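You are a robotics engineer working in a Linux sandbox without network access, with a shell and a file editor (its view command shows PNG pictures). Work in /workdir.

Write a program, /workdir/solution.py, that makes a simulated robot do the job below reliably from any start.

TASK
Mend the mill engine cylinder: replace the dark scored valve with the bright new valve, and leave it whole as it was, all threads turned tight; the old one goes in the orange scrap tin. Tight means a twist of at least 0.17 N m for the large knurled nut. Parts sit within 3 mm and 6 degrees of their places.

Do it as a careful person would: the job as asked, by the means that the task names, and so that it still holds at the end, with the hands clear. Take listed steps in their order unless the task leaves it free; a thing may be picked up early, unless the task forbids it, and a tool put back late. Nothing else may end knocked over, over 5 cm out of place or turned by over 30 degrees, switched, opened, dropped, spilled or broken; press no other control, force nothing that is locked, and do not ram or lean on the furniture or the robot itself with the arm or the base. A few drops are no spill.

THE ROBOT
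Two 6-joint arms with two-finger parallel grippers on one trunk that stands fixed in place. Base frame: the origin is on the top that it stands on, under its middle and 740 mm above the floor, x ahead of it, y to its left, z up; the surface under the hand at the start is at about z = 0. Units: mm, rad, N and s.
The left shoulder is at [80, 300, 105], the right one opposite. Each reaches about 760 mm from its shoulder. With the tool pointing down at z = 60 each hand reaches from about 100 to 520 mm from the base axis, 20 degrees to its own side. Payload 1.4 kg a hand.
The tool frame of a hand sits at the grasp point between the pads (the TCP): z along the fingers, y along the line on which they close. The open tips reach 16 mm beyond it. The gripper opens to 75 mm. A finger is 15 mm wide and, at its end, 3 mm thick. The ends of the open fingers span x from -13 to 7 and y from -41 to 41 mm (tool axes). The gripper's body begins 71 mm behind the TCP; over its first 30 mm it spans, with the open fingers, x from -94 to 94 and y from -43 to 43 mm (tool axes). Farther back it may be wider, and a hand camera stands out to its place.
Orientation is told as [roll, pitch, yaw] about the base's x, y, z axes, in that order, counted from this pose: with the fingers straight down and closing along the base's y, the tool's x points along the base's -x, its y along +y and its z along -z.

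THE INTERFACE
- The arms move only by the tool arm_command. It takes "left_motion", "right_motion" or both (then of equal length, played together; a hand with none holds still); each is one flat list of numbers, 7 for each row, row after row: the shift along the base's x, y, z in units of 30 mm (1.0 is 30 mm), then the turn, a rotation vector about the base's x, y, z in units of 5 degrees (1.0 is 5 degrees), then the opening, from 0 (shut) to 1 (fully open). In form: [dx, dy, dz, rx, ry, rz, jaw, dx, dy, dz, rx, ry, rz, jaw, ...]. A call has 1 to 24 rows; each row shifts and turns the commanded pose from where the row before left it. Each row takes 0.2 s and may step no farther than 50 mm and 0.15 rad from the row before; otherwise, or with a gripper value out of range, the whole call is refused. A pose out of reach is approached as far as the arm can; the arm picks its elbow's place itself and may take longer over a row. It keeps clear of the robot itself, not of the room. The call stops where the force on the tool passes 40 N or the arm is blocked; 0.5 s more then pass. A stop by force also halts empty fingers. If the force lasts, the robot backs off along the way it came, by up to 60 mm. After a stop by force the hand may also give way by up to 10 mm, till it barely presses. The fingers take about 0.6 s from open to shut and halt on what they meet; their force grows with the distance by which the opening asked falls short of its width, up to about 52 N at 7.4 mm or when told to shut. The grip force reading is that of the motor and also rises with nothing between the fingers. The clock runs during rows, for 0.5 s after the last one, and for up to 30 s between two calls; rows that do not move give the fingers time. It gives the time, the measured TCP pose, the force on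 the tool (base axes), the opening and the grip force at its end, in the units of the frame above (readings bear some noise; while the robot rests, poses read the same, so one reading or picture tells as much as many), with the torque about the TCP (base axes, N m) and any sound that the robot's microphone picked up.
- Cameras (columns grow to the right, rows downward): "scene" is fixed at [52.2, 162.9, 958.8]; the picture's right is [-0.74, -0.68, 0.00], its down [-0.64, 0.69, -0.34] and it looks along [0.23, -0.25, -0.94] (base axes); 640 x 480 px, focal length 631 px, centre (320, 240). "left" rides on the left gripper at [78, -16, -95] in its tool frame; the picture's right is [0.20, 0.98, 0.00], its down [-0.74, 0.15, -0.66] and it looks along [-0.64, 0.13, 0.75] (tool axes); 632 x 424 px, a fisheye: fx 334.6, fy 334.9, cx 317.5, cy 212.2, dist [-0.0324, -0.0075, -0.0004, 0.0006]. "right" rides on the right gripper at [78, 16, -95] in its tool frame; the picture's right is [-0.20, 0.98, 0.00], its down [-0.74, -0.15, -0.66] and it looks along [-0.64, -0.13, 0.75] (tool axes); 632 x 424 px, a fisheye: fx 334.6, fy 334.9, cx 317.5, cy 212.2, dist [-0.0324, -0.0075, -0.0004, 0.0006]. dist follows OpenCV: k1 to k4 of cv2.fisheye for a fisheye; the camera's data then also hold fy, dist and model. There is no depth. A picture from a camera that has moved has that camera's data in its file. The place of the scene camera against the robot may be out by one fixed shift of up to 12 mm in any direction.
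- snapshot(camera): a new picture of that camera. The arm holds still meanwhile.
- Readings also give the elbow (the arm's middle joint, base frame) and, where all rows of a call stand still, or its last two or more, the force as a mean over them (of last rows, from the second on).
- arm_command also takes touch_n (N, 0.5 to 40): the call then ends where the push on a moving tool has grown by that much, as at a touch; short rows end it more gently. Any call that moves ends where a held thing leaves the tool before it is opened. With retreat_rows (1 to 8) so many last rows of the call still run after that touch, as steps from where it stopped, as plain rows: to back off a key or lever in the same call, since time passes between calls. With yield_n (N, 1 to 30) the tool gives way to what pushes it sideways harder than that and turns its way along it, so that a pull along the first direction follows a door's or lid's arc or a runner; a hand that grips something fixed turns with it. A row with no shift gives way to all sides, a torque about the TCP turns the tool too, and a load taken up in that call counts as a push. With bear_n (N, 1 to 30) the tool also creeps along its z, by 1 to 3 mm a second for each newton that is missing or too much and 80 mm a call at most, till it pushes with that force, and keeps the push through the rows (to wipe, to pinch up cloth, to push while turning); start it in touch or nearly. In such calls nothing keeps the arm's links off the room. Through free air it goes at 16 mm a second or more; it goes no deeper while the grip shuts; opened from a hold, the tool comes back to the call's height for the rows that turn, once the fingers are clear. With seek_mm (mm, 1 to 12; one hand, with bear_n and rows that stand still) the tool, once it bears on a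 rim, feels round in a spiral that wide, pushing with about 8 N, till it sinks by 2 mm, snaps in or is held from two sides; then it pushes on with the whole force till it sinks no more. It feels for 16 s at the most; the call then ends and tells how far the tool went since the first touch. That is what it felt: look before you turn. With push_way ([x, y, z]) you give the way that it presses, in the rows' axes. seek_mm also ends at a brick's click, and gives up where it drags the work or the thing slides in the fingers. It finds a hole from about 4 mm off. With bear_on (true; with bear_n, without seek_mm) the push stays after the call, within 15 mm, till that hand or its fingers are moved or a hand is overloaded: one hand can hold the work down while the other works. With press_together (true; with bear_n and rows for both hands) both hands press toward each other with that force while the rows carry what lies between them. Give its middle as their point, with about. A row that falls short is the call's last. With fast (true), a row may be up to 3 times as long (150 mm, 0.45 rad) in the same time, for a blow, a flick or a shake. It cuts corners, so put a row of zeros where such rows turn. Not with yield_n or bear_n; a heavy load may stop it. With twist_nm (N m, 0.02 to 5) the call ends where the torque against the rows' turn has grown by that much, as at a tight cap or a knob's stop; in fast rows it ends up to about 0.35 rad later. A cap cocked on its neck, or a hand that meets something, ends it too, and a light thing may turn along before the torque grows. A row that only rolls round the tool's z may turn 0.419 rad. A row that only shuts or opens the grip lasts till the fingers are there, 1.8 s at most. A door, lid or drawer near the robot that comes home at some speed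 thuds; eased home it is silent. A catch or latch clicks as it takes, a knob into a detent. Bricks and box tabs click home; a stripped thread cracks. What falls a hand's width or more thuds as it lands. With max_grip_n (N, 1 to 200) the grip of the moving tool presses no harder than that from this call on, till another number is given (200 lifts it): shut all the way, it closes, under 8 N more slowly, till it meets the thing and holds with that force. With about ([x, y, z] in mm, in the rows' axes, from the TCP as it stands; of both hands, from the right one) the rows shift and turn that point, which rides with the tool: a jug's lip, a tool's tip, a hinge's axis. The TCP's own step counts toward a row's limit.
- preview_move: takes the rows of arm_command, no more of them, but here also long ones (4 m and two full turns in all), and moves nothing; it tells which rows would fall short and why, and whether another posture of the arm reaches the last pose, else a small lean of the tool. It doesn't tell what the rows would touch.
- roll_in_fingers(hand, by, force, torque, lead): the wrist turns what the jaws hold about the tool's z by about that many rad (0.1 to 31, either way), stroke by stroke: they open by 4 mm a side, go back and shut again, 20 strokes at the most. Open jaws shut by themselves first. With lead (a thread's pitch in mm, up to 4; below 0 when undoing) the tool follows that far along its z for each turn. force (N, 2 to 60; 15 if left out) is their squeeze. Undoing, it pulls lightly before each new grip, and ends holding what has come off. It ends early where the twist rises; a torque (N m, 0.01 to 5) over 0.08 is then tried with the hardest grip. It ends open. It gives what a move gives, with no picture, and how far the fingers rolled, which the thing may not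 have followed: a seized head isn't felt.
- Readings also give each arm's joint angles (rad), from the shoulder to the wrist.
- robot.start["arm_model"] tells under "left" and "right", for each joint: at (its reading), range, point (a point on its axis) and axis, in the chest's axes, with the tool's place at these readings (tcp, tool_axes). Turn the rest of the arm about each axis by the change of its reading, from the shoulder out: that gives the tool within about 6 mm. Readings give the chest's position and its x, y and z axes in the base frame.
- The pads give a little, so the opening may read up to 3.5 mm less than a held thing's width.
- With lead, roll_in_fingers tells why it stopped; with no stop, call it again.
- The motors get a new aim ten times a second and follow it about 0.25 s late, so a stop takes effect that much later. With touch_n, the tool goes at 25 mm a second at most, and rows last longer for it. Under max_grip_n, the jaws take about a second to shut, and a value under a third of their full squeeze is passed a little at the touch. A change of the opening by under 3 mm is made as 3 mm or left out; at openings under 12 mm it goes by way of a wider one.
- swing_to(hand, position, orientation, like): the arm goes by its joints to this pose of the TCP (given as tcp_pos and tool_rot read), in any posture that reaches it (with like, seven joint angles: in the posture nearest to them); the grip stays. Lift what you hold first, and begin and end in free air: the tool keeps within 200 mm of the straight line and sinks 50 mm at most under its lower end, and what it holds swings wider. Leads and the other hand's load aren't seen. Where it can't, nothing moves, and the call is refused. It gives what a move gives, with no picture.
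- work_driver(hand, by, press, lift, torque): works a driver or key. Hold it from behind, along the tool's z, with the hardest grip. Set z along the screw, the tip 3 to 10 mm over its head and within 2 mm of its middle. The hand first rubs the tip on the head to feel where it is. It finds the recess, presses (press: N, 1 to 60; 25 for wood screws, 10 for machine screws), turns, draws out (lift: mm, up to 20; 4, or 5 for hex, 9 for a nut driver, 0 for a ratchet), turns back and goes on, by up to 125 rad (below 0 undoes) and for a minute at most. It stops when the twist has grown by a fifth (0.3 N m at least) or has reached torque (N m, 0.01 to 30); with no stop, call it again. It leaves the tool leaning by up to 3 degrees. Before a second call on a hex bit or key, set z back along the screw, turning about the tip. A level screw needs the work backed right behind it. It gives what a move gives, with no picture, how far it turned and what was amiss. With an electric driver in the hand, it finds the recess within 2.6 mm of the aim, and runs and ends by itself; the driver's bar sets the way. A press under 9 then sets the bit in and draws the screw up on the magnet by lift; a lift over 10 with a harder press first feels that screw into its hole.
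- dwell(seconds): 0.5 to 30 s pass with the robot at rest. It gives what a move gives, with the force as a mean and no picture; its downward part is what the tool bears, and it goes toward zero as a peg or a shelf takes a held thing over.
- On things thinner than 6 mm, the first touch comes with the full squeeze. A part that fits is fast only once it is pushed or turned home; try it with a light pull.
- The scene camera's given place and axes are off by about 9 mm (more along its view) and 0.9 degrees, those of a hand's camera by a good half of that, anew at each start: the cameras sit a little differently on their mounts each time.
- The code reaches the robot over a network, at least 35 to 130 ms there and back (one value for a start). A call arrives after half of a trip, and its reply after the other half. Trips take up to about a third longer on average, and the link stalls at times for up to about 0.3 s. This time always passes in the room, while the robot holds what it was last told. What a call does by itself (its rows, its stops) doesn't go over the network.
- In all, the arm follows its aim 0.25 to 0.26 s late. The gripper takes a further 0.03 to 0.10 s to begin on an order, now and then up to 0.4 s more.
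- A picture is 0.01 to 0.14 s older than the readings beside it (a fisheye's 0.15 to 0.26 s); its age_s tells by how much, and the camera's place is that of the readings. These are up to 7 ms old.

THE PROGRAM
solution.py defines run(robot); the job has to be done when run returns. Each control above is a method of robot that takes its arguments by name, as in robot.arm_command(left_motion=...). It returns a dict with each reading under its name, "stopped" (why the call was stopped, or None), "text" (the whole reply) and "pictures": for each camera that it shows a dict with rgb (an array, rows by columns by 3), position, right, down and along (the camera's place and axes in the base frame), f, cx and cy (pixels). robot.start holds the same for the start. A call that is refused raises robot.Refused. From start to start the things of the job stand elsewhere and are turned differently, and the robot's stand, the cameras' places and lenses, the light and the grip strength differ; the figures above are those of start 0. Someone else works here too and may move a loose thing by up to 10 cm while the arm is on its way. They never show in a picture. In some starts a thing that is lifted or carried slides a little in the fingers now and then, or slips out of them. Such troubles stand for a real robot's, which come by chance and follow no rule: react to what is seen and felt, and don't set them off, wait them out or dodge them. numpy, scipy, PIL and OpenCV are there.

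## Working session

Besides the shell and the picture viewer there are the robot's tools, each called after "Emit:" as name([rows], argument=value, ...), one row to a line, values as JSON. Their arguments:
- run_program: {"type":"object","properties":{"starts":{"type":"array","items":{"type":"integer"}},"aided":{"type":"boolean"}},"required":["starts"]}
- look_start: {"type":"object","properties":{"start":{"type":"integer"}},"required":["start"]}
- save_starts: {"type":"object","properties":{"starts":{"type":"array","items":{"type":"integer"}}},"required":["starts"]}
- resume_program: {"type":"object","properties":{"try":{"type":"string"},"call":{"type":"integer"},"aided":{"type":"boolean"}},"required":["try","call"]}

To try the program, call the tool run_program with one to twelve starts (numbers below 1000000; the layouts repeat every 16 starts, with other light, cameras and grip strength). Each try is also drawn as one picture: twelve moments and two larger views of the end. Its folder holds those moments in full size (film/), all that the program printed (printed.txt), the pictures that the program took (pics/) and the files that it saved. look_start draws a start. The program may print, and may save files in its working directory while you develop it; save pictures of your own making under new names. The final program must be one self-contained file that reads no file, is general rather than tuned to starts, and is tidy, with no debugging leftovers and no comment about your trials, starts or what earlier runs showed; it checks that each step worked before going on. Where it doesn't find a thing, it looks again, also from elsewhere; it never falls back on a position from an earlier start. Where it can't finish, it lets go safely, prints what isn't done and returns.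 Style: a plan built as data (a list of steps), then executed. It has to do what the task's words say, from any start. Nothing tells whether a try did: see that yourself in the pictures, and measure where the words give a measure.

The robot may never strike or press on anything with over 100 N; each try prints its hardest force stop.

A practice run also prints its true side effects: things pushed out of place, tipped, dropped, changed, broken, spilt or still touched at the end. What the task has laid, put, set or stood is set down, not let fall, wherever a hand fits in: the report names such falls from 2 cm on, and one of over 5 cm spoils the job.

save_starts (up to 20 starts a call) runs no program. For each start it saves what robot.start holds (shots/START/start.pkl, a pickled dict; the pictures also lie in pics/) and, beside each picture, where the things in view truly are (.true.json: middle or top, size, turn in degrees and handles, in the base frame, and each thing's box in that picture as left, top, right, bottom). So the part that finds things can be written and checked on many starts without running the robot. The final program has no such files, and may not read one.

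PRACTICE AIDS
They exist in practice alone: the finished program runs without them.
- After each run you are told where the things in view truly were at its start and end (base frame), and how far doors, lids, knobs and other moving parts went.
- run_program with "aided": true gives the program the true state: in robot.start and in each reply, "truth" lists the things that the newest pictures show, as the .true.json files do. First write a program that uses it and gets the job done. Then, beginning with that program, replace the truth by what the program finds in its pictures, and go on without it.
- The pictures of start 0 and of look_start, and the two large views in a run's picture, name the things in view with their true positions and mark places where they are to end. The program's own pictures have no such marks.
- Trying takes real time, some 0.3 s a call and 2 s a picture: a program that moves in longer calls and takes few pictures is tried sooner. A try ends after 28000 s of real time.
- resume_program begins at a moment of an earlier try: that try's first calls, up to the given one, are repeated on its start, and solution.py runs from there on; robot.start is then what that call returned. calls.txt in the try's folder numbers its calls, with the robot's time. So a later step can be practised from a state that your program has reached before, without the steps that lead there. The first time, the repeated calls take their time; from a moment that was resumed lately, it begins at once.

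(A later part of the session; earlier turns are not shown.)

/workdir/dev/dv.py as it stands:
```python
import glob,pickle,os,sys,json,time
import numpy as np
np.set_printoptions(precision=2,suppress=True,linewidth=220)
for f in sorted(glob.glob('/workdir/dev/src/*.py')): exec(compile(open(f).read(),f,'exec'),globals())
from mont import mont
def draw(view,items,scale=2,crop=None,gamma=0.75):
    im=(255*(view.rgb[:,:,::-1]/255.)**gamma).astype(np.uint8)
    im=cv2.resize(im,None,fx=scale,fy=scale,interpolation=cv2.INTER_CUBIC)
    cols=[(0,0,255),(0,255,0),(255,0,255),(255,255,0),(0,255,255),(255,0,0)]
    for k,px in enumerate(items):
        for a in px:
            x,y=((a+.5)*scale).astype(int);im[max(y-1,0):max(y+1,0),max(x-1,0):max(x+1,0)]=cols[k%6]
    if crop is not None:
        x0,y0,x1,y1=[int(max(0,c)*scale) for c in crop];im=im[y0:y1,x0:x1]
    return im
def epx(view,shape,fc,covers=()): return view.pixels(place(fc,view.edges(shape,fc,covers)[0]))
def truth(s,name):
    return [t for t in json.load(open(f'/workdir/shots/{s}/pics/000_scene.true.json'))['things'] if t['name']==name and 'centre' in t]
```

```bash
cd /workdir/dev; cat src/85_handling.py
```

```text
# ---------------------------------------------------------------- looking at parts


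def note_frame(bench, arm, part, frame):
    """Takes in where a loose part was seen. If it lies flat, its height tells that of the hand."""
    part.frame, part.sure = levelled(frame), True
    error = frame[2, 3] - ground(bench, frame[:3, 3], part) - part.extent(part.frame[2, :3])
    if lies_flat(part.frame) and abs(error) < 7:
        part.frame[2, 3] -= error
        arm.offsets -= np.linalg.solve(arm.forward(arm.joints, True)[1], np.r_[UP * error, 0, 0, 0])


def watch(bench, arm, part, shift=3.0, tilt=1.0):
    """Takes a picture and brings the frame of a part in view up to date. Gives the frame as it was measured."""
    view = bench.look(arm)
    frame, fit = fit_part(bench, [view], part, part.frame, shift, tilt if lies_flat(part.frame) else max(tilt, 3.0))
    if fit.agree < 0.38 or fit.count < 12 or colour_share(view, part, frame)[1] > 0.45:
        part.sure = part.fitted
        raise Trouble(f"the {part.name} is not where it should be")
    if not part.fitted:
        note_frame(bench, arm, part, frame)
    return frame


def viewpoints(bench, arm, part, position, yaws=()):
    """Poses of the hand from which its camera sees a place well, the best first. Their yaws differ from these."""
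    room, solid, fingers = Room(bench, arm), bench.landmarks(), gripper_shape(75)
    bearing, heights = arm.bearing(position), np.array([42, 62, 90, 120]) + max(20.0, 0.6 * part.radius)
    back = unit((arm.base - position) * (1, 1, 0)) * max(0.0, length(arm.base[:2] - position[:2]) - 490)
    asides = [np.zeros(3)] + [turn((0, 0, bearing + k * np.pi / 2))[:, 0] * 45 for k in range(4)]
    for aside, height, turned in itertools.product(asides, heights, (-45, 45, -20, 20, -70, 70, -95, 95)):
        yaw = bearing + turned * DEG
        if all(abs(yaw - other) > 60 * DEG for other in yaws):
            tool = arm.leaning(hand_pose(position + back + aside + UP * height, yaw))
            if tool is not None and room.hand_room(tool) > 15:
                camera = tool @ arm.mount
                seen = place(inverse(camera), position)
                if (np.all(np.abs(seen[:2]) < seen[2] * np.array([0.8, 0.5]))
                        and not solid.hides(camera[:3, 3], position[None] + UP * 5, 1).any()
                        and not fingers.hides(arm.mount[:3, 3], place(inverse(tool), position[None]), 4).any()):
                    yield tool, yaw


def onlooker(bench, part, position):
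    """The arm that can see a place from two sides, the main one if that can; else the nearer one."""
    for arm in sorted(bench.arms, key=lambda arm: arm is not bench.main):
        if length(arm.base[:2] - position[:2]) < 515 + part.radius:
            first = next(viewpoints(bench, arm, part, position), None)
            if first and next(viewpoints(bench, arm, part, position, first[1:]), None):
                return arm
    return min(bench.arms, key=lambda arm: length(arm.base[:2] - position[:2]))


def inspect(bench, part, position):
    """Looks for a part near a place from two sides. Gives the arm that found it there, or None."""
    arm = onlooker(bench, part, position)
    engage(bench, arm)
    if not arm.held and arm.gap < 65:
        arm.set_jaw(75)
    views, positions, yaws = [], [], []
    for _ in range(4):
        tool, yaw = next(viewpoints(bench, arm, part, position, yaws), (None, None))
        if tool is None:
            break
        travel(bench, arm, tool)
        view = bench.look(arm)
        near = [(score - length(spot - position) / 300, spot) for score, spot in spots(bench, view, part)
                if score > 0.3 and length(spot - position) < 130]
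        if not near:
            return None
        spot = max(near, key=lambda choice: choice[0])[1]
        if length(spot - position) > 15 + 0.3 * part.radius:
            views, positions, yaws = [], [], []
        else:
            views, positions, yaws = views + [view], positions + [spot], yaws + [yaw]
        position = spot
        if len(views) == 2:
            break
    if not views:
        return None
    frame, agree = work_out_pose(bench, views, part, positions)
    if agree < 0.47 or max(colour_share(view, part, frame)[0] for view in views) < 0.2:
        return None
    rival = next((other for other in bench.parts.values()
                  if other.colour is part.colour and other.turns != part.turns and not other.fitted), None)
    if rival and work_out_pose(bench, views, rival, positions)[1] > agree + 0.05:
        return None
    note_frame(bench, arm, part, nearest_copy(part, frame, frame if part.frame is None else part.frame))
    part.fitted = sits_in_place(part, levelled(frame))
    return arm


def leads(bench, part):
    """Places worth a close look: where the part was last, then whatever wider pictures show."""
    def best(views, least):
        found = [spot for view in views for spot in spots(bench, view, part) if spot[0] > least]
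        return [position for _, position in sorted(found, key=lambda spot: -spot[0] + length(spot[1] - last) / 900)[:3]]

    last = np.zeros(3) if part.frame is None else part.frame[:3, 3]
    if part.frame is not None:
        yield np.r_[last[:2], ground(bench, last, part) + part.half[2]]
    for arm in bench.arms:
        retire(bench, arm)
    yield from best([bench.overview()], 0.4)
    for arm in sorted(bench.arms, key=lambda arm: arm is not bench.main):
        engage(bench, arm)
        yield from best(look_round(bench, arm, 0.45 * arm.base, (-1.6, -0.8, 0, 0.8, 1.6))
                        + look_round(bench, arm, np.zeros(3), (1.5, 0, -1.5)), 0.4)


def locate(bench, part):
    """Finds out where a part is and how it lies."""
    part.sure = part.fitted = False
    for position in leads(bench, part):
        if inspect(bench, part, position):
            return
    raise Trouble(f"the {part.name} is nowhere to be seen")


def line_up(bench, arm, goal_of, within, part=None):
    """Looks and corrects till the hand is at the pose that goal_of gives."""
    for _ in range(5):
        if part is None or part.fitted:
            bench.look(arm)
        else:
            watch(bench, arm, part)
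        goal = goal_of()
        if goal is None:
            raise Trouble(f"the {arm.side} hand cannot reach its goal")
        miss = step_between(arm.tool, goal)
        if length(miss[:3]) < within and length(miss[3:]) < 1.5 * within * DEG:
            break
        if length(miss[:3]) > 4:
            arm.slide(goal, 6)
        arm.settle(goal, 0.7 * within, 4)
        if length(miss[:3]) < 2.5 * within:
            break
    if length(step_between(arm.tool, goal)[:3]) > 5:
        raise Trouble(f"the {arm.side} hand is held up")


# ---------------------------------------------------------------- taking and setting down


def close_on(arm, part, width, force=200):
    arm.set_jaw(0, max_grip_n=force)
    if not -4 < arm.gap - width < 2.5:
        part.sure = False
        raise Trouble(f"the fingers did not close on the {part.name}")


def let_go(arm, spare=14):
    part, arm.held = arm.held, None
    if part:
        part.frame = arm.tool @ arm.grip
    arm.set_jaw(arm.gap + spare, relax=True)


def rise(arm, height, pace=10.0):
    arm.slide(arm.lifted(arm.tool, height), pace)


def grips(part):
    """The ways to take a part as it lies, as its frames in the tool's; those with the hand most upright come first."""
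    found = []
    sides = [hand_pose((0, 0, 0), yaw) for yaw in np.arange(0, 360, 90 if part.turns == 2 else 30) * DEG]
    for side in sides + [pose(axes=turn((way * np.pi / 2, 0, 0))) for way in (-1, 1)]:
        for pitch in np.arange(0, 360, 5) * DEG:
            axes = side[:3, :3] @ turn((0, pitch, 0))
            upright = -part.frame[2, :3] @ axes[:, 2]
            if upright > np.cos(41 * DEG) and part.extent(axes[:, 1]) < 30:
                found += [(extra - 40 * upright, pose((0, 0, part.grip_depth + extra), axes.T)) for extra in (0, 2)]
    return [grip for _, grip in sorted(found, key=lambda choice: choice[0])]


def width_of(part, grip):
    return 2 * part.extent(grip[1, :3])


def grasp(bench, arm, part, grip):
    """Takes a part with this grip and lifts it clear."""
    def goal(height=0.0):
        return arm.lifted(part.frame @ inverse(grip), height)

    engage(bench, arm)
    part.missed.append(goal())
    arm.set_jaw(Room(bench, arm, part).opening(part.frame @ inverse(grip), width_of(part, grip)) or 75)
    travel(bench, arm, goal(HOVER))
    if part.fitted:
        bench.look(arm)
    else:
        watch(bench, arm, part, 4.0)
    arm.slide(goal(1.5 * part.half[2] + 6), 8)
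    line_up(bench, arm, lambda: goal(1.5 * part.half[2] + 6), 2.0, part)
    arm.slide(goal(), 5)
    line_up(bench, arm, goal, 1.0, part)
    close_on(arm, part, width_of(part, grip))
    arm.held, arm.grip, part.missed = part, inverse(arm.tool) @ part.frame, []
    arm.grip[1, 3] = 0
    if part.fitted:
        part.fitted = False
        draw_off(arm, part)
    else:
        rise(arm, HOVER)
    bench.look(arm)


def draw_off(arm, part):
    """Lifts the held part straight off its guide."""
    start, lift = arm.tool, part.mouth + 4 - (arm.tool @ arm.grip)[2, 3]
    for height in np.linspace(0, lift, int(np.ceil(lift / 12)) + 1)[1:]:
        arm.slide(arm.lifted(start, height), 4)
        arm.settle(arm.lifted(start, height), 1.2, 2)
    arm.slide(arm.lifted(start, lift + 12), 6)


def touch_down(arm, goal, most):
    """Lowers the hand towards goal and on, by most at the most, till something bears it. Gives its height over goal."""
    while arm.tool[2, 3] > goal[2, 3] - most:
        before = arm.tool[2, 3]
        arm.slide(shifted(goal, UP * (before - 4.5 - goal[2, 3])), 1.5)
        if before - arm.tool[2, 3] < 1.6:
            break
    return arm.tool[2, 3] - goal[2, 3]


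def resting_tool(arm, part, grip, spot, axes):
    """The pose of a hand with these axes at which the part in its grip just rests on spot."""
    middle = spot + UP * part.extent((axes @ grip[:3, :3])[2])
    return pose(middle - axes @ grip[:3, 3], axes)


def put_down(bench, arm, spot_of, axes, holder=None):
    """Sets the held part down on the point that spot_of gives, which may lie in a holder."""
    part = arm.held

    def goal(height=0.0):
        return arm.lifted(resting_tool(arm, part, arm.grip, spot_of(), axes), height)

    travel(bench, arm, goal(HOVER))
    if holder:
        watch(bench, arm, holder, 5.0)
    else:
        bench.look(arm)
    arm.slide(goal(4), 6)
    if touch_down(arm, goal(), 10) > 7:
        bench.clutter.append(spot_of())
        raise Trouble(f"something lies where the {part.name} was to go")
    let_go(arm)
    part.frame = levelled(part.frame, 50 * DEG)
    part.frame[2, 3] = spot_of()[2] + part.extent(part.frame[2, :3])
    arm.slide(arm.lifted(arm.tool, HOVER), 8)


def free_spots(bench, arms, part):
    """Points of the board and the mat with room for a part, handy for these arms, the best first."""
    points = np.array(list(itertools.product(np.arange(-250, 260, 10.0), np.arange(-190, 170, 10.0), [0])))
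    points[:, 2] = ground(bench, points, part)
    room = Room(bench, arms[0], part)
    room.boxes = room.boxes[2:]
    score = np.minimum(room.distance(points + UP * 10) - part.radius, 28) - 0.04 * np.linalg.norm(points, axis=1)
    from_edge = np.abs(np.maximum(np.abs(points[:, 0]) - 270, np.abs(points[:, 1] - 55) - 125))
    score += 12 * (points[:, 2] == BOARD_TOP) - 99 * (from_edge < part.radius + 8) - 99 * (points[:, 2] > BOARD_TOP)
    score -= 0.3 * np.maximum(190 - np.linalg.norm(points[:, :2] - arms[0].root[:2, 3], axis=1), 0)
    for arm in arms:
        away = np.linalg.norm(points[:, :2] - arm.base[:2], axis=1)
        score -= 0.12 * np.maximum(away - 320, 0) + 0.3 * np.maximum(210 - away, 0) + 99 * (away > 455)
    return points[np.argsort(-score)[:12]]


def set_aside(bench, arm):
    """Sets the held part down on a free spot, as it is held."""
    part, room = arm.held, Room(bench, arm)
    for spot in free_spots(bench, [arm], part):
        for turned in (0, 30, -30, 60, -60):
            axes = hand_pose(spot, arm.bearing((0, 0)) + turned * DEG)[:3, :3]
            axes = levelled(pose(axes=axes) @ arm.grip, 50 * DEG)[:3, :3] @ arm.grip[:3, :3].T
            if room.opening(shifted(resting_tool(arm, part, arm.grip, spot, axes), UP * 4), arm.gap):
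                return put_down(bench, arm, lambda: spot, axes)
    raise Trouble(f"there is no free spot for the {part.name}")


def turns_to_go(part, up):
    """How many quarter turns a part needs to stand upright, once it has settled with up (in its own frame) on top."""
    if abs(up[2]) < np.abs(up[:2]).max():
        return 1
    return 2 if up[2] < 0 and part.ups[:, 2].min() < 0 else 0


def misses_like(part, tool):
    """How often the part was missed with the hand about so."""
    steps = [step_between(tool, other) for other in part.missed]
    return sum(length(step[:3]) < 12 and length(step[3:]) < 18 * DEG for step in steps)


def relay(bench, part, receiver):
    """Moves a part to a free spot within the receiver's reach, tipping it as far towards upright as can be."""
    plans = []
    for arm in bench.arms:
        room, spot = Room(bench, arm, part), free_spots(bench, [arm, receiver], part)[0]
        effort = 25 * (arm is not receiver) + 25 * (not arm.calibrated)
        effort += max(0.0, length(arm.base[:2] - part.frame[:2, 3]) - 480)
        hands = [hand_pose(spot, arm.bearing(spot) + turned * DEG, pitch * DEG)[:3, :3]
                 for turned in (90, -90, 60, -60, 0) for pitch in range(-40, 41, 5)]
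        for grip in grips(part):
            tool = part.frame @ inverse(grip)
            if room.opening(tool, width_of(part, grip)):
                spare = min(room.finger_room(shifted(tool, UP * 6), width_of(part, grip) + 9), room.body_room(tool), 8)
                cost = 2 * grip[2, 3] - 3 * spare + 40 * misses_like(part, tool) + effort
                for order, axes in enumerate(hands):
                    up = axes[2] @ grip[:3, :3]
                    off_flat = np.arccos(min(1.0, max(abs(up[2]), np.abs(up[:2]).max()))) / DEG
                    slant = slant_of(tool) + slant_of(axes)
                    if off_flat < 26:
                        plans.append((cost + 100 * turns_to_go(part, up) + off_flat + 0.3 * slant + 0.1 * order,
                                      arm, room, spot, grip, axes))
    for _, arm, room, spot, grip, axes in sorted(plans, key=lambda plan: plan[0]):
        if room.opening(shifted(resting_tool(arm, part, grip, spot, axes), UP), width_of(part, grip)):
            grasp(bench, arm, part, grip)
            put_down(bench, arm, lambda: spot, axes)
            part.sure = False
            return
    raise Trouble(f"neither hand can take the {part.name}")


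def fetch(bench, arm, part, suits):
    """Gets a part into a hand with a grip that suits, moving and turning it first if need be."""
    for other in bench.arms:
        if other.held and (other is not arm or other.held is not part or not suits(other.grip)):
            set_aside(bench, other)
    for _ in range(6):
        if arm.held:
            return
        if not part.sure:
            locate(bench, part)
        room = Room(bench, arm, part)
        usable = [grip for grip in grips(part)
                  if suits(grip) and room.opening(part.frame @ inverse(grip), width_of(part, grip))]
        if usable:
            grasp(bench, arm, part, min(usable, key=lambda grip: awkwardness(arm, part, grip)))
        else:
            relay(bench, part, arm)
    if not arm.held:
        raise Trouble(f"the {part.name} cannot be got into the hand")


def awkwardness(arm, part, grip):
    tool = part.frame @ inverse(grip)
    roll = arm.solve(tool)[0][5]
    return slant_of(grip) + 3 * grip[2, 3] + 2 * abs(roll) + 8 * misses_like(part, tool)
```

```bash
cd /workdir/dev; cat src/90_job.py; cat dbg.py; cat mk.sh lg.sh res.py ed.py
```

```text
# ---------------------------------------------------------------- the steps

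THREAD_PITCH, THREAD_LENGTH, HALF_STROKE, NUT_OPENING = 1.0, 6.0, 1.9, 42.0
STROKE_CLIMB = THREAD_PITCH * HALF_STROKE / np.pi
RUN_DOWN_GRIP, TIGHT = 25.0, 0.37
SEARCH = ((0, 0), (0, 0), (1.2, 0), (-1.2, 0), (0, 1.2), (0, -1.2), (2.2, 0), (-2.2, 0), (0, 2.2), (0, -2.2))


def find_cylinder(bench, _):
    """Finds the cylinder, and learns how the nearer arm truly stands to it."""
    for camera in ("scene", "left", "right"):
        frame, score = spot_cylinder(View(bench.robot.snapshot(camera=camera)["pictures"][camera]))
        if score > 0.5:
            break
    else:
        for arm in bench.arms:
            arm.follow([arm.joints + (0.35 * np.sign(arm.axes[0, 2] * -arm.pivots[0, 1]), -0.2, 0, 0, 0, 0)])
        raise Trouble("no camera shows the cylinder")
    bench.assume_cylinder(frame)
    arm = bench.main = min(bench.arms, key=lambda arm: length(arm.base))
    if not arm.calibrated:
        calibrate(bench, arm)
    views = look_round(bench, arm, 50 * unit(arm.base), (0,)) + look_round(bench, arm, np.zeros(3), (1.4, -1.4))
    if np.median([view.agree for view in views]) < 0.5:
        raise Trouble("the cylinder is not where it seemed to be")


def survey(bench, _):
    """Notes roughly where the tin and the new valve are, to keep clear of them."""
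    views = [bench.overview(), bench.look(bench.main)]
    engage(bench, bench.main)
    views.append(bench.overview())
    for part in (bench.parts["tin"], bench.parts["new valve"]):
        found = [spot for view in views for spot in spots(bench, view, part) if spot[0] > 0.4]
        if found:
            part.frame = pose(max(found, key=lambda spot: spot[0] - length(spot[1]) / 900)[1])


def arc(arm, centre, yaws, heights):
    """The joint path that turns the hand about an upright through centre."""
    count = int(abs(yaws[1] - yaws[0]) / 0.39) + 1
    stops = zip(np.linspace(*yaws, count + 1)[1:], np.linspace(*heights, count + 1)[1:])
    return [arm.joints_for(arm.lifted(hand_pose((*centre[:2], z), yaw), 0)) for yaw, z in stops]


def stroke_ends(arm, nut):
    """The lowest and highest yaw of the hand at a nut."""
    middle = arm.bearing(nut.seat[:3, 3]) + arm.offsets[5] * arm.axes[5, 2]
    return middle - HALF_STROKE, middle + HALF_STROKE


def straddle(bench, arm, nut, height, yaw):
    """Brings the open fingers round a nut on its stud."""
    goal = hand_pose((*nut.seat[:2, 3], height), yaw)
    arm.set_jaw(NUT_OPENING)
    if length(step_between(arm.tool, goal)[:3]) > 10:
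        travel(bench, arm, arm.lifted(goal, 155 - height))
        bench.look(arm)
        arm.slide(goal, 8)
    else:
        arm.follow(arc(arm, goal[:3, 3], (arm.heading(arm.tool), yaw), (height, height)), fast=True)
    line_up(bench, arm, lambda: goal, 1.0)


def rises_when_pulled(arm, gripped_at):
    """Pulls lightly on a nut. Tells whether it comes up over the height at which it was gripped."""
    aim = arm.aim.copy()
    arm.play([arm.joints_for(arm.lifted(arm.tool_at(aim), 9), aim)])
    if arm.tool[2, 3] - gripped_at > 2.1:
        return True
    arm.play([aim])
    return False


def unscrew(bench, nut):
    """Undoes a nut stroke by stroke, till it follows a light pull."""
    arm, centre = bench.main, nut.seat[:3, 3]
    low, high = stroke_ends(arm, nut)
    for _ in range(20):
        height = nut.frame[2, 3] + nut.grip_depth - 0.5
        straddle(bench, arm, nut, height, low)
        close_on(arm, nut, 2 * nut.radius)
        gripped_at = arm.tool[2, 3]
        arm.follow(arc(arm, centre, (low, high), (height, height + STROKE_CLIMB)), fast=True)
        nut.frame = shifted(nut.seat, UP * min(nut.frame[2, 3] + STROKE_CLIMB - centre[2], THREAD_LENGTH))
        if nut.frame[2, 3] > centre[2] + THREAD_LENGTH - 1 and rises_when_pulled(arm, gripped_at):
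            arm.held, arm.grip, nut.fitted = nut, pose((0, 0, nut.grip_depth - 1), DOWN), False
            arm.slide(arm.lifted(hand_pose((*centre[:2], 155), high), 0), 5)
            bench.look(arm)
            return
    raise Trouble(f"the {nut.name} does not come off")


def seat_tool(arm, part, grip, height):
    """The handiest pose of the hand at which a part in this grip is over its seat, at a height."""
    frame = pose((*part.seat[:2, 3], height))
    if part.turns > 2:
        return frame @ flat(0, 0, 0, stroke_ends(arm, part)[1] - 0.1 - yaw_of(grip[:3, :3].T @ DOWN)) @ inverse(grip)
    tools = [copy @ inverse(grip) for copy in part.copies(frame)]
    return min(tools, key=lambda tool: abs(arm.heading(tool) - arm.bearing(tool[:3, 3])))


def fits_seat(arm, part, grip):
    """Whether a grip can take a part to its seat."""
    squarely = part.turns > 2 or abs(grip[1, 1]) > 0.99
    upright = slant_of(grip) < (6 if part.turns > 2 else 16)
    return squarely and upright and all(arm.reaches(seat_tool(arm, part, grip, height), 0.0)
                                        for height in (part.seat[2, 3], part.mouth + 2))


def take_off(bench, part):
    """Takes a part off the cylinder and sets it aside."""
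    arm = bench.main
    if not part.sure:
        locate(bench, part)
    engage(bench, arm)
    if part.fitted and part.turns > 2:
        unscrew(bench, part)
    elif part.frame[2, 3] > PORT_FACE:
        fetch(bench, arm, part, lambda grip: not part.fitted or fits_seat(arm, part, grip))
    if arm.held:
        set_aside(bench, arm)
        watch(bench, arm, part, 4.0)


def in_tin(bench, part):
    tin = bench.parts["tin"]
    inner = place(inverse(tin.frame), part.frame[:3, 3])
    return tin.sure and part.sure and not part.fitted and np.all(np.abs(inner) < (42, 27, 14))


def tin_plan(bench, arm, part, grip):
    """A point of the tin's floor (in the tin's frame) and axes of the hand with which it can set a part there."""
    tin, room = bench.parts["tin"], Room(bench, arm, part)
    for inner in ((0, 0, -7), (18, 0, -7), (-18, 0, -7)):
        spot = place(tin.frame, inner)
        for turned in (0, -30, 30, -60, 60, -90, 90):
            tool = arm.leaning(hand_pose(spot + UP * (part.half[2] + grip[2, 3] + 8), arm.bearing(spot) + turned * DEG))
            if tool is not None and slant_of(tool) < 30:
                if room.opening(shifted(resting_tool(arm, part, grip, spot, tool[:3, :3]), UP), width_of(part, grip)):
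                    return inner, tool[:3, :3]
    return None


def scrap(bench, part):
    """Takes a part out of the cylinder and lays it in the tin."""
    tin, arm = bench.parts["tin"], bench.main
    if not tin.sure:
        locate(bench, tin)
    if part.fitted:
        fetch(bench, arm, part, lambda grip: fits_seat(arm, part, grip))
    elif not part.sure:
        locate(bench, part)
    if arm.held or not in_tin(bench, part):
        upright = pose((0, 0, part.grip_depth), DOWN)
        arm = next((arm for arm in sorted(bench.arms, key=lambda arm: arm is not bench.main)
                    if tin_plan(bench, arm, part, upright)), None)
        if arm is None:
            raise Trouble("neither hand reaches the tin")
        fetch(bench, arm, part, lambda grip: tin_plan(bench, arm, part, grip) is not None)
        engage(bench, arm)
        inner, axes = tin_plan(bench, arm, part, arm.grip) or tin_plan(bench, arm, part, upright)
        put_down(bench, arm, lambda: place(tin.frame, inner), axes, tin)
        watch(bench, arm, part, 4.0, 3.0)
        if not in_tin(bench, part):
            raise Trouble(f"the {part.name} is not in the tin")


def insert(bench, part, rest_height):
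    """Fetches a part and lowers it into or onto its guide, till it rests at rest_height."""
    arm = bench.main
    fetch(bench, arm, part, lambda grip: fits_seat(arm, part, grip))
    engage(bench, arm)

    def goal(height, aside=(0, 0)):
        return arm.lifted(shifted(seat_tool(arm, part, arm.grip, height), (*aside, 0)), 0)

    def height():
        return (arm.tool @ arm.grip)[2, 3]

    travel(bench, arm, goal(max(part.mouth + 14, STUD_TOP + 18)))
    bench.look(arm)
    if not fits_seat(arm, part, arm.grip):
        raise Trouble(f"the {part.name} has slid in the fingers")
    for aside in SEARCH:
        arm.slide(goal(part.mouth + 2, aside), 4)
        line_up(bench, arm, lambda: goal(part.mouth + 2, aside), 0.5)
        entry = max(part.mouth - 6, rest_height)
        touch_down(arm, goal(entry, aside), 2)
        bench.look(arm, trust_grip=True)
        if height() < (part.mouth + entry) / 2:
            break
    else:
        draw_off(arm, part)
        set_aside(bench, arm)
        part.sure = False
        raise Trouble(f"the {part.name} does not go in")
    while height() > rest_height + 8:
        before = height()
        arm.slide(goal(max(before - 12, rest_height + 4)), 3)
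        if before - height() < 1.5:
            break
    if touch_down(arm, goal(rest_height), 6) > 4:
        raise Trouble(f"the {part.name} jams on its way down")
    let_go(arm, 17)


def seating_error(bench, arm, part):
    """Looks from two sides at a part that was just put in. Gives its error as a share of what is allowed."""
    views = [bench.look(arm)]
    travel(bench, arm, arm.leaning(hand_pose(UP * 150, arm.heading(arm.tool) + np.pi / 2)))
    views.append(bench.look(arm))
    seat = nearest_copy(part, part.seat, part.frame)
    part.frame, fit = fit_part(bench, views, part, seat, 1.5, 2.5, 0.3)
    if fit.agree < 0.38:
        part.sure = False
        raise Trouble(f"the {part.name} is not where it should be")
    miss = step_between(seat, part.frame)
    return max(length(miss[:2]) / 3, miss[2] / 2, length(miss[3:]) / (6 * DEG))


def put_back(bench, part):
    """Puts a part in its place on the cylinder."""
    arm = bench.main
    if not part.sure:
        locate(bench, part)
    if not part.fitted:
        insert(bench, part, part.seat[2, 3])
        arm.slide(arm.lifted(arm.tool, 25), 6)
        if seating_error(bench, arm, part) > 0.85:
            raise Trouble(f"the {part.name} does not sit right")
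    part.fitted, part.frame = True, part.seat


def pull_tight(bench, arm, nut, height):
    """Turns a nut on slowly with the hardest grip. Tells whether the twist rose and held."""
    low, high = stroke_ends(arm, nut)
    yaw, twists = (low + high) / 2 + 0.7, [0.0] * 3
    straddle(bench, arm, nut, height, yaw)
    close_on(arm, nut, 2 * nut.radius)
    while len(twists) < 60 and np.median(twists[-3:]) < TIGHT:
        arm.follow(arc(arm, nut.seat[:3, 3], (yaw, yaw - 0.03), (height, height)))
        yaw, twists = yaw - 0.03, twists + [arm.torque[2]]
    arm.set_jaw(NUT_OPENING, relax=True)
    return np.median(twists[-3:]) >= TIGHT


def screw_on(bench, nut):
    """Sets a nut on its stud, runs it down and turns it tight."""
    arm, centre = bench.main, nut.seat[:3, 3]
    if not nut.sure:
        locate(bench, nut)
    if not nut.fitted:
        insert(bench, nut, centre[2] + THREAD_LENGTH)
        nut.fitted, nut.frame = True, shifted(nut.seat, UP * THREAD_LENGTH)
    (low, high), height = stroke_ends(arm, nut), centre[2] + nut.grip_depth + 1
    for _ in range(20):
        straddle(bench, arm, nut, height, high)
        close_on(arm, nut, 2 * nut.radius, RUN_DOWN_GRIP)
        press = 2.0 if nut.frame[2, 3] > centre[2] + THREAD_LENGTH - 1.5 else 0.6
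        free = arm.follow(arc(arm, centre, (high, low), (height - press + 0.6, height - press)), fast=True, twist_nm=0.14)
        nut.frame = shifted(nut.seat, UP * max(nut.frame[2, 3] - centre[2] - STROKE_CLIMB, 0))
        if (not free or arm.torque[2] > 0.2) and pull_tight(bench, arm, nut, height):
            break
    else:
        raise Trouble(f"the {nut.name} does not come tight")
    nut.frame = shifted(nut.seat, (nut.frame[:3, 3] - centre) / 2)
    arm.slide(arm.lifted(arm.tool, 22), 6)
    frame = watch(bench, arm, nut, 2.5)
    if frame[2, 3] > centre[2] + 2:
        nut.frame = shifted(nut.seat, UP * (frame[2, 3] - centre[2]))
        unscrew(bench, nut)
        raise Trouble(f"the {nut.name} was tight before it was down")
    nut.frame = nut.seat


def check_scrap(bench, part):
    """Makes sure that a part still lies in the tin."""
    if not any(arm.held for arm in bench.arms):
        locate(bench, bench.parts["tin"])
        part.sure = False
    scrap(bench, part)


def stand_clear(bench, _):
    back_off(bench)
    for arm in bench.arms:
        if arm.held:
            set_aside(bench, arm)
        retire(bench, arm)


# ---------------------------------------------------------------- the plan

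PLAN = [
    (find_cylinder, None, "find the cylinder"),
    (survey, None, "look over the bench"),
    (take_off, "rear nut", "take off the rear nut"),
    (take_off, "front nut", "take off the front nut"),
    (take_off, "plate", "take off the plate"),
    (take_off, "chest", "take off the chest"),
    (scrap, "old valve", "lay the old valve in the tin"),
    (put_back, "new valve", "seat the new valve"),
    (put_back, "chest", "put the chest back"),
    (put_back, "plate", "put the plate back"),
    (screw_on, "rear nut", "screw the rear nut on tight"),
    (screw_on, "front nut", "screw the front nut on tight"),
    (check_scrap, "old valve", "see that the old valve is in the tin"),
    (stand_clear, None, "take the hands clear"),
]


def back_off(bench):
    """Frees the hands from whatever they were at."""
    for arm in bench.arms:
        if not arm.held and arm.gap < 60:
            let_go(arm, 18)
        if bench.main and Room(bench, arm).hand_room(arm.tool) < 12:
            rise(arm, 30, 5)


def carry_out(bench, step, part_name, tries=6):
    """Runs a step, again after a mishap. Tells whether it worked."""
    for attempt in range(tries):
        try:
            if attempt:
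                back_off(bench)
            step(bench, bench.parts.get(part_name))
            return True
        except (Trouble, bench.robot.Refused) as trouble:
            print(f"{step.__name__}: {trouble}")
    return False


def run(robot):
    bench = Bench(robot)
    for index, (step, part_name, _) in enumerate(PLAN):
        if not carry_out(bench, step, part_name):
            if bench.main:
                carry_out(bench, stand_clear, None, 3)
            print("Not done: " + "; ".join(words for _, _, words in PLAN[index:-1]))
            return
    print("The cylinder is mended.")


import pickle, time, traceback, builtins, base64, zlib
np.set_printoptions(precision=1,suppress=True,linewidth=220)
LOG=[];STATES=[];_out=open('log.txt','w');_t0=time.time();RB=[None];RESUME=None;TMAX=1500;STOP_AFTER=99
def say(*a): builtins.print(*a,file=_out,flush=True)
def print(*a): say('PRINT',tag(),*a);builtins.print(*a)
def tag(): return '#%d t=%.0f'%(RB[0].n,RB[0].t)
def dump(): pickle.dump(LOG,open('log.pkl','wb'));pickle.dump(STATES,open('states.pkl','wb'));pickle.dump(CALLS,open('calls.pkl','wb'))
class Stop(BaseException): pass
class Spy:
    def __init__(s,robot,n=0): s.r=robot;s.start=robot.start;s.Refused=robot.Refused;s.n=n;s.truth=robot.start.get('truth');s.t=s.t0=robot.start.get('time_s',0);s.W=None;s.known={}
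    def __getattr__(s,name):
        def call(**kw):
            if s.t-s.t0>TMAX: raise Stop()
            r=getattr(s.r,name)(**kw);s.n+=1;s.t=r.get('time_s',s.t)
            s.truth=r.get('truth')
            if name=='snapshot':
                LOG.append(dict(n=s.n,side=kw['camera'],pic={k:v for k,v in r['pictures'][kw['camera']].items() if k!='rgb'},truth=s.truth))
            extra=[l[:150] for l in r['text'].split('\n') if not l.startswith(('left_','right_','chest','time_s','taken','head pan','stops so far')) and 'joints allow' not in l and l.strip()]
            if extra or r['stopped']: say('   !#%d'%s.n,r['stopped'],extra)
            return r
        return call
SHORT={'bright new valve':'new','blue valve chest':'chest','bright chest plate':'plate','large knurled nut':'nut','orange scrap tin':'tin','blue mill cylinder':'cyl','dark scored valve':'old'}
def tr(*names):
    R=RB[0];T=[t for t in (R.truth or []) if 'centre' in t]
    for t in T:
        if t['name']=='blue mill cylinder' and R.W is None: R.W=inverse(flat(*t['centre'][:2],0,t['yaw']*DEG))
    if R.W is None: return ''
    out=[]
    for t in T:
        k=SHORT.get(t['name'],'old' if 'valve' in t['name'] and ('dark' in t['name'] or 'scored' in t['name']) else None)
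        if k and (not names or any(k in n for n in names)): out.append('%s%s/%.0f/%s'%(k,place(R.W,t['centre']).round().astype(int).tolist(),wrapped(t.get('yaw',0)*DEG+yaw_of(R.W))/DEG,t.get('tilt')))
    return 'TRUE '+' '.join(out).replace(', ',',')
def fr(f): return 'None' if f is None else '%s/%.1f/%.1f'%(f[:3,3].round(1),yaw_of(f)/DEG,np.arccos(np.clip(f[2,2],-1,1))/DEG)
def hand(A):
    T=A.tool;return '%s p%s z%s yaw%.0f F%s Tz%.2f gap%.1f/%.0f'%(A.side[0],T[:3,3],T[:2,2]/DEG,np.arctan2(-T[0,1],T[1,1])/DEG,A.force.round(),A.torque[2],A.gap,A.grip_force)
_snap=Arm.snap
def snap(self):
    v=_snap(self)
    LOG[-1].update(tool=self.tool,mount=self.mount.copy(),gap=self.gap,joints=self.joints.copy(),offsets=self.offsets.copy(),root=self.root.copy())
    return v
Arm.snap=snap
_look=Bench.look
def look(self,arm,**k):
    b=arm.tool;v=_look(self,arm,**k)
    LOG[-1].update(before=b,tool=arm.tool,root=arm.root.copy(),held=arm.held and arm.held.name,grip=arm.grip,parts={k:(p.frame,p.fitted) for k,p in self.parts.items()},after=arm.offsets.copy())
    say('      look',tag(),arm.side[0],'%.2f'%v.agree,'at',arm.tool[:3,3],'moved',step_between(b,arm.tool)[:3],*(['held %.2f'%getattr(v,'held_agree',-1),arm.grip[:3,3],arm.grip[:2,2]/DEG] if arm.held else []))
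    return v
Bench.look=look
def trace(name,fmt,indent='    '):
    f=globals()[name]
    def g(*a,**k):
        try: r=f(*a,**k)
        except Trouble as e:
            say(indent+name,tag(),'RAISED',e);raise
        say(indent+name,tag(),*fmt(r,*a,**k));return r
    g.__name__=name;globals()[name]=g
trace('close_on',lambda r,A,p,*a:(hand(A),tr(p.name)))
trace('touch_down',lambda r,A,g,m:('%.1f'%r,hand(A),fr(A.tool@A.grip),tr(A.held.name)))
trace('rises_when_pulled',lambda r,A,z:(r,'%.1f'%(A.tool[2,3]-z),hand(A),tr('nut')))
trace('pull_tight',lambda r,B,A,n,h:(r,hand(A),tr('nut')))
trace('watch',lambda r,B,A,p,*a:(p.name,fr(r),tr(p.name)))
trace('inspect',lambda r,B,p,pos:(p.name,pos,r and r.side,fr(p.frame),tr(p.name)),'  ')
trace('work_out_pose',lambda r,B,v,p,pos:(len(v),fr(r[0]),'%.2f'%r[1]))
trace('grasp',lambda r,B,A,p,g:(p.name,hand(A),tr(p.name)),'  ')
trace('put_down',lambda r,B,A,*a:(hand(A),tr()),'  ')
trace('let_go',lambda r,A,*a:(hand(A),))
trace('line_up',lambda r,B,A,g,*a:('miss',step_between(A.tool,g())*np.r_[1,1,1,[1/DEG]*3]))
trace('insert',lambda r,B,p,h:(p.name,tr(p.name)),'  ')
trace('relay',lambda r,B,p,h:(p.name,tr(p.name)),'  ')
trace('calibrate_mount',lambda r,s,m:('%.2f'%r[1],step_between(m,r[0])*np.r_[1,1,1,[1/DEG]*3]))
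_follow=Arm.follow
def follow(self,path,**o):
    r=_follow(self,path,**o)
    if o.get('fast') and self.jaw==0: say('    stroke',tag(),r,hand(self),tr('nut'))
    elif len(path)==1 and self.jaw==0 and not self.held: say('      tw %.2f'%self.torque[2],'%.1f'%(self.heading(self.tool)/DEG))
    return r
Arm.follow=follow
CALLS=[]
_play=Arm.play
def play(self,path,**o):
    a,j,s=self.aim.copy(),self.joints.copy(),self.sag.copy();r=None
    try:
        r=_play(self,path,**o);return r
    finally: CALLS.append(dict(n=self.robot.n,side=self.side,aim0=a,j0=j,sag=s,path=np.array(path),aim=self.aim.copy(),j=self.joints.copy(),held=self.held and self.held.name,jaw=self.jaw,r=r,o=o,F=self.force,T=self.torque,by=[f.name for f in traceback.extract_stack(limit=8)]))
Arm.play=play
trace('seating_error',lambda r,B,A,p:('%.2f'%r,fr(p.frame),tr(p.name)))
def save_state(B):
    return dict(n=B.robot.n,state=B.state.copy(),doubt=B.doubt,main=B.main and B.main.side,clutter=list(B.clutter),W=B.robot.W,
        parts={k:{a:v for a,v in vars(p).items() if a in('frame','fitted','sure')} for k,p in B.parts.items()},
        arms=[{a:(v and v.name if a=='held' else v) for a,v in vars(A).items() if a!='robot'} for A in B.arms])
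def load_state(robot,S):
    B=object.__new__(Bench);B.robot=robot;B.parts=make_parts();B.cylinder=cylinder_shape();B.clutter=S['clutter'];B.state=S['state'];B.doubt=S['doubt'];B.arms=[]
    for k,d in S['parts'].items(): vars(B.parts[k]).update(d)
    for d in S['arms']:
        A=object.__new__(Arm);vars(A).update(d);A.robot=robot;A.held=B.parts.get(d['held']);B.arms.append(A)
    B.main=next((A for A in B.arms if A.side==S['main']),None);robot.n=S['n'];robot.W=S['W']
    return B
_carry=carry_out
def carry_out(B,step,name,*a):
    k=next(i for i,p in enumerate(PLAN) if p[0] is step and p[1]==name)
    STATES.append((k,pickle.dumps(save_state(B))))
    say('=== %d'%k,step.__name__,name,tag(),'real %.0f'%(time.time()-_t0))
    ok=_carry(B,step,name,*a)
    say('--- %d'%k,ok,tag(),'cyl',B.state[12:14],'%.1f'%(B.state[14]/DEG),'off',(B.state[:12]*1e3).round().astype(int),tr());dump()
    if k>=STOP_AFTER: raise Stop()
    return ok
_run=run
def run(robot):
    RB[0]=R=Spy(robot);tr()
    try:
        if RESUME is None: _run(R)
        else:
            k,S=pickle.loads(zlib.decompress(base64.b64decode(RESUME)));B=load_state(R,pickle.loads(S))
            for step,name,_ in PLAN[k:]:
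                if not carry_out(B,step,name): break
    except Stop: say('STOP')
    except Exception: say(traceback.format_exc());builtins.print(traceback.format_exc()[-300:])
    dump()
#!/bin/bash
cd /workdir/dev; cat src/*.py dbg.py "$@" > ../solution.py
#!/bin/bash
# lg.sh RUN from to [all]
d=$(ls -d /workdir/runs/$1* | head -1)
sed -n "/^=== $2 /,/^--- ${3:-$2} /p" $d/log.txt | { [ -n "$4" ] && cat || grep -v "      look\|line_up"; } | sed 's/TRUE new.*chest.*plate.*/TRUE../' | awk '/      tw/{printf "%s ",$2; next} {print}' | cut -c1-200
"""res.py RUN STEP [extra python lines]: builds solution.py that resumes at a step; prints the call number."""
import sys,glob,pickle,zlib,base64,os
d=sorted(glob.glob('/workdir/runs/'+sys.argv[1]+'*'))[0]
k,S=next(s for s in pickle.load(open(d+'/states.pkl','rb')) if s[0]==int(sys.argv[2]))
open('/tmp/res_extra.py','w').write('RESUME=%r\n'%base64.b64encode(zlib.compress(pickle.dumps((k,S)))).decode()+'\n'.join(sys.argv[3:])+'\n')
os.system('/workdir/dev/mk.sh /tmp/res_extra.py');print(os.path.basename(d),'call',pickle.loads(S)['n'])
def sub(p,old,new,cnt=1):
    p='/workdir/dev/src/'+p+'.py' if '.' not in p else p
    s=open(p).read();assert s.count(old)>=1,('missing',p,old[:60]);assert cnt==0 or s.count(old)==cnt,('many',p,old[:60])
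    open(p,'w').write(s.replace(old,new))
def between(p,a,b,new):
    p='/workdir/dev/src/'+p+'.py' if '.' not in p else p
    s=open(p).read();i=s.index(a);j=len(s) if b is None else s.index(b,i+1)
    open(p,'w').write(s[:i]+new+s[j:])
```

```bash
cd /workdir/dev; ./lg.sh 014_start79 4 4 all | cut -c1-220 | head -70; grep -n "PRINT" ../runs/014_start79/log.txt | cut -c1-200 | head -20
```

```text
=== 4 take_off plate #212 t=266 real 354
      look #216 t=274 l 0.68 at [ -2.4  -0.9 163.2] moved [-2.5 -0.2 -0.2]
      look #218 t=276 l 0.64 at [  1.   -0.5 134.6] moved [-0.4  0.   0.5]
    line_up #218 t=276 miss [-1.   0.5 -1.6  0.1  0.   0.5]
      look #220 t=277 l 0.64 at [  1.6   0.3 120. ] moved [-0.3 -0.2 -0.2]
    line_up #224 t=280 miss [-0.3  1.1  1.7  0.3 -0.2 -0. ]
    close_on #225 t=282 l p[  0.2  -0.7 118. ] z[-0.2 -0.2] yaw0 F[0. 2. 1.] Tz-0.03 gap49.7/50 TRUE plate[0,0,107]/0/0
      look #236 t=292 l 0.65 at [  0.8  -0.4 148.4] moved [ 1.4  1.2 -0.7] held 0.77 [-0.2  0.1 10.7] [ 0.4 -0.2]
  grasp #236 t=292 plate l p[  0.8  -0.4 148.4] z[-0.3 -0.3] yaw0 F[-0.  2. -7.] Tz-0.02 gap49.7/50 TRUE plate[0,0,138]/0/0
      look #238 t=296 l 0.70 at [-107.3  120.1   65. ] moved [ 1.  -0.4  3.2] held 0.81 [-0.4 -0.  11.1] [ 0.3 -0.2]
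    touch_down #240 t=300 20.0 l p[-107.1  123.1   48.1] z[0.5 0.8] yaw57 F[ 2. -3.  6.] Tz0.01 gap49.7/50 [-106.7  123.6   37.1]/56.9/1.2 TRUE plate[-104,123,37]/57/0
  put_down #240 t=300 RAISED something lies where the plate was to go
PRINT #240 t=300 take_off: something lies where the plate was to go
      look #243 t=304 l 0.80 at [-198.3   62.4   63.8] moved [ 3.1  2.3 -1.8] held 0.71 [-0.5 -0.  11.1] [ 0.1 -0.2]
    touch_down #245 t=307 18.8 l p[-198.3   62.6   47.1] z[0.3 0.3] yaw57 F[ 2. -2.  6.] Tz0.03 gap49.7/50 [-198.    63.1   35.9]/56.8/0.5 TRUE plate[-198,61,37]/57/0
  put_down #245 t=307 RAISED something lies where the plate was to go
PRINT #245 t=307 take_off: something lies where the plate was to go
      look #248 t=312 l 0.66 at [ 69.3 121.6  63.7] moved [-5.6  1.7  0.6] held 0.77 [-0.2 -0.  10.6] [ 0.1 -0.2]
    touch_down #250 t=315 20.0 l p[ 71.1 123.4  47.6] z[0.7 1. ] yaw57 F[-2.  0. -1.] Tz0.01 gap49.7/50 [ 71.4 123.7  37. ]/57.1/1.3 TRUE plate[71,123,37]/57/0
  put_down #250 t=315 RAISED something lies where the plate was to go
PRINT #250 t=315 take_off: something lies where the plate was to go
      look #253 t=321 l 0.57 at [  69.2 -131.9   55.2] moved [-1.9 -0.8 -0.4] held 0.71 [-0.7 -0.1 11.4] [-0.2 -0.2]
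    touch_down #255 t=324 20.6 l p[  70.6 -131.1   37.1] z[ 0.4 -0.7] yaw57 F[ 3. -1.  6.] Tz-0.05 gap49.7/50 [  71.1 -130.7   25.8]/56.8/0.8 TRUE plate[67,-130,25]/56/0
  put_down #255 t=324 RAISED something lies where the plate was to go
PRINT #255 t=324 take_off: something lies where the plate was to go
      look #259 t=333 l 0.60 at [-204.6   -8.6   71.7] moved [ 3.3  4.2 -0.7] held 0.73 [-0.1 -0.1 10.5] [-0.  -0.2]
    touch_down #262 t=338 1.2 l p[-208.1  -11.1   28.8] z[ 0.8 -0. ] yaw57 F[ 1. -1.  2.] Tz0.00 gap49.7/50 [-207.8  -11.1   18.4]/57.0/0.6 TRUE plate[-207,-12,19]/57/1
    let_go #263 t=338 l p[-207.3  -13.8   30.1] z[ 0.9 -0.6] yaw57 F[ 0.  0. -0.] Tz0.04 gap63.7/0
  put_down #264 t=340 l p[-206.6  -15.9   78.8] z[ 1.  -0.4] yaw57 F[ 1.  0. -0.] Tz0.03 gap63.7/0 TRUE..
      look #265 t=340 l 0.46 at [-209.   -16.7   80.3] moved [-2.4 -0.8  1.6]
    watch #265 t=340 plate [-210.3  -12.7   18.5]/57.5/0.4 TRUE plate[-207,-12,17]/57/0
--- 4 True #265 t=340 cyl [253.4 171.6] -90.5 off [  2   9 -17 -36   7  42   0   0   0   0   0   0] TRUE..
128:PRINT #240 t=300 take_off: something lies where the plate was to go
132:PRINT #245 t=307 take_off: something lies where the plate was to go
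136:PRINT #250 t=315 take_off: something lies where the plate was to go
140:PRINT #255 t=324 take_off: something lies where the plate was to go
156:PRINT #275 t=352 take_off: the fingers did not close on the chest
163:PRINT #285 t=369 take_off: the left hand was stopped on its way
168:PRINT #290 t=380 take_off: the left hand was stopped on its way
174:PRINT #297 t=394 take_off: the left hand was stopped on its way
180:PRINT #304 t=405 take_off: the left hand was stopped on its way
186:PRINT #311 t=417 take_off: the left hand was stopped on its way
190:PRINT #312 t=420 Not done: take off the chest; lay the old valve in the tin; seat the new valve; put the chest back; put the plate back; screw the rear nut on tight; screw the front nut on tight; 
```

```bash
cd /workdir/dev; ls ../runs/; cat dry.py | head -80; cat lv.py
```

```text
003_start0
004_start1
005_start1
005_start10
005_start15
006_start2
007_start2
008_start1
008_start2
009_start2
010_start13
010_start5
010_start7
010_start9
011_start0
011_start1
011_start11
011_start15
011_start2
012_start17
012_start18
012_start21
012_start25
013_start48
013_start51
013_start52
013_start53
013_start55
013_start56
013_start58
013_start59
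013_start60
013_start61
013_start62
013_start63
014_start62
014_start64
014_start71
014_start74
014_start75
014_start79
exec(open("/workdir/dev/dv.py").read())
import traceback
LAY=[int(a) for a in sys.argv[1:]] or range(16)
class Refused(Exception): pass
def go(s,vpose=None,tpose=None,verbose=False):
    global watch,inspect,touch_down,rises_when_pulled,pull_tight,calibrate,put_down,grasp
    st=pickle.load(open(f'/workdir/shots/{s}/start.pkl','rb'))
    class R: start=st
    R.Refused=Refused
    allt=[t for f in glob.glob(f'/workdir/shots/{s}/pics/*.true.json') for t in json.load(open(f))['things'] if 'centre' in t]
    g=lambda n:next((t for t in allt if t['name']==n),None)
    c=g('blue valve chest')['centre'];W=flat(c[0],c[1],0,-np.pi/2);Wi=inverse(W)
    B=Bench(R);B.assume_cylinder(W);B.main=B.arms[0];T=[0];notes=[]
    t=g('bright new valve');V=Wi@flat(*t['centre'],t['yaw']*DEG)
    if s==5: V=V@pose(axes=turn((np.pi/2,0,0)))
    if s==7: V=V@pose(axes=turn((np.pi,0,0)))
    if s==9:
        up=unit(np.array([.39,-.35,.85]));V=pose(V[:3,3],turn((0,0,133*DEG))@turn(unit(np.cross(up,UP))*np.arccos(up[2])))
    t=g('orange scrap tin');truth={'new valve':V if vpose is None else vpose,'tin':Wi@flat(*t['centre'],t['yaw']*DEG) if tpose is None else tpose}
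    for k,f in truth.items(): B.parts[k].frame=pose(f[:3,3])
    def play(self,path,**o):
        for j in path:
            over=np.maximum(self.limits[:,0]-j,j-self.limits[:,1]).max()
            if over>0.02: notes.append('limit%.2f'%over)
            T[0]+=0.2
        T[0]+=0.7;self.aim=self.joints=np.clip(path[-1],*self.limits.T);self.gap=self.jaw*75
        if self.jaw==0: self.gap=self.w
        if o.get('twist_nm'): return B.cur.frame[2,3]>119
        return True
    Arm.play=play;Arm.FRICTION=np.zeros(6)
    class VV: agree=1
    Bench.look=lambda s,a,**k:(setattr(a,'oriented',True),VV)[1]
    def close(arm,part,width,force=200): arm.w=width;B.cur=part;arm.set_jaw(0)
    globals()['close_on']=close
    def watch(b,a,p,*k): p.sure=True;return p.seat if p.fitted else p.frame
    def inspect(b,p,pos):
        arm=onlooker(b,p,pos);notes.append('see %s %s'%(p.name[:3],arm.side[0]))
        engage(b,arm);Y=[]
        for _ in range(2):
            tool,yaw=next(viewpoints(b,arm,p,pos,Y),(None,None))
            if tool is None: notes.append('1view');break
            Y.append(yaw);travel(b,arm,tool)
        if p.name in truth: p.frame=truth.pop(p.name)
        p.sure=True;return arm
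    def touch_down(a,g,m): a.slide(g);T[0]+=2;return 0
    rises_when_pulled=lambda *a:True
    pull_tight=lambda *a:True
    def se(b,a,p): travel(b,a,a.leaning(hand_pose(UP*150,a.heading(a.tool)+np.pi/2)));return 0
    globals()['seating_error']=se
    def calibrate(b,a): a.calibrated=True;travel(b,a,a.root@hand_pose(a.pivots[0]*(1,1,0)+(170,0,100),0,25*DEG))
    def pd(b,a,sp,ax,h=None):
        p=a.held;_pd(b,a,sp,ax,h);notes.append('%s>%s%s%s'%(p.name[:3],a.side[0],sp()[:2].round().astype(int).tolist(),'' if ax[2,2]<-.999 else '/%.0f'%(np.arccos(-ax[2,2])/DEG)))
    def gr(b,a,p,g):
        z=(p.frame@inverse(g))[2,2]
        if z>-.999 or g[2,3]>p.grip_depth: notes.append('grasp %s/%.0f+%.0f'%(p.name[:3],np.arccos(-z)/DEG,g[2,3]-p.grip_depth))
        _gr(b,a,p,g)
    put_down=pd;grasp=gr;t0=time.time()
    try:
        engage(B,B.main)
        for step,n,_ in PLAN[2:]: step(B,B.parts.get(n))
        ok='OK'
    except Trouble as e: ok='FAIL %s %s: %s'%(step.__name__,n,e);verbose and traceback.print_exc()
    print(s,ok,'%.0fs cpu %.0f'%(T[0],time.time()-t0),*notes,flush=True)
_pd=put_down;_gr=grasp
if __name__=='__main__':
    for s in LAY: go(s,verbose=len(LAY)==1)
from dv import *
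def last(k=-1): return sorted(glob.glob('/workdir/runs/*'))[k]
def rundir(d): return last() if d=='-' else d if '/' in d else sorted(glob.glob('/workdir/runs/'+d+'*'))[0]
def load(d):
    d=rundir(d);L=pickle.load(open(d+'/log.pkl','rb'))
    if 'rgb' not in L[0]['pic']:
        F=[f for f in sorted(glob.glob(d+'/pics/*.png'),key=lambda f:int(os.path.basename(f).split('_')[0])) if not os.path.basename(f).startswith('000_')]
        for l,f in zip(L[::-1],F[::-1]): l['file']=f
    return L
def mkview(l):
    v=View(dict(l['pic'],rgb=cv2.imread(l['file'])[:,:,::-1]) if 'file' in l else l['pic'])
    if 'tool' in l: v.frame=l['tool']@l['mount'];v.covers=[(gripper_shape(l['gap']),inverse(l['mount']),1.5)]
    return v
def marks(l):
    v=mkview(l);P=make_parts();sh=cylinder_shape();out=[];cov=[]
    if 'parts' not in l: return []
    for k,(f,fitted) in l['parts'].items():
        if k==l['held']: fc=inverse(l['mount'])@l['grip'];out.append(epx(v,P[k].shape,fc));cov=[(P[k].shape,fc,1.5)]
        elif fitted: sh.join(P[k].shape,f)
        elif f is not None: out.append(epx(v,P[k].shape,inverse(v.frame)@f))
    return [epx(v,sh,inverse(v.frame),cov)]+([np.vstack(out)] if out else [])
if __name__=='__main__':
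    L=load(sys.argv[1]);ns=[int(x) for x in sys.argv[2].split(',')]
    sc=float(sys.argv[3]) if len(sys.argv)>3 else 1
    crop=[int(x) for x in sys.argv[4].split(',')] if len(sys.argv)>4 and sys.argv[4]!='-' else (0,0,640,480)
    S=[min(L,key=lambda l:abs(l['n']-n)) for n in ns]
    ims=[draw(mkview(l),marks(l) if len(sys.argv)<6 else [],sc,crop) for l in S]
    mont(ims,max(1,min(len(ims),1550//ims[0].shape[1])),'/tmp/a.png',1,[l['n'] for l in S])
```

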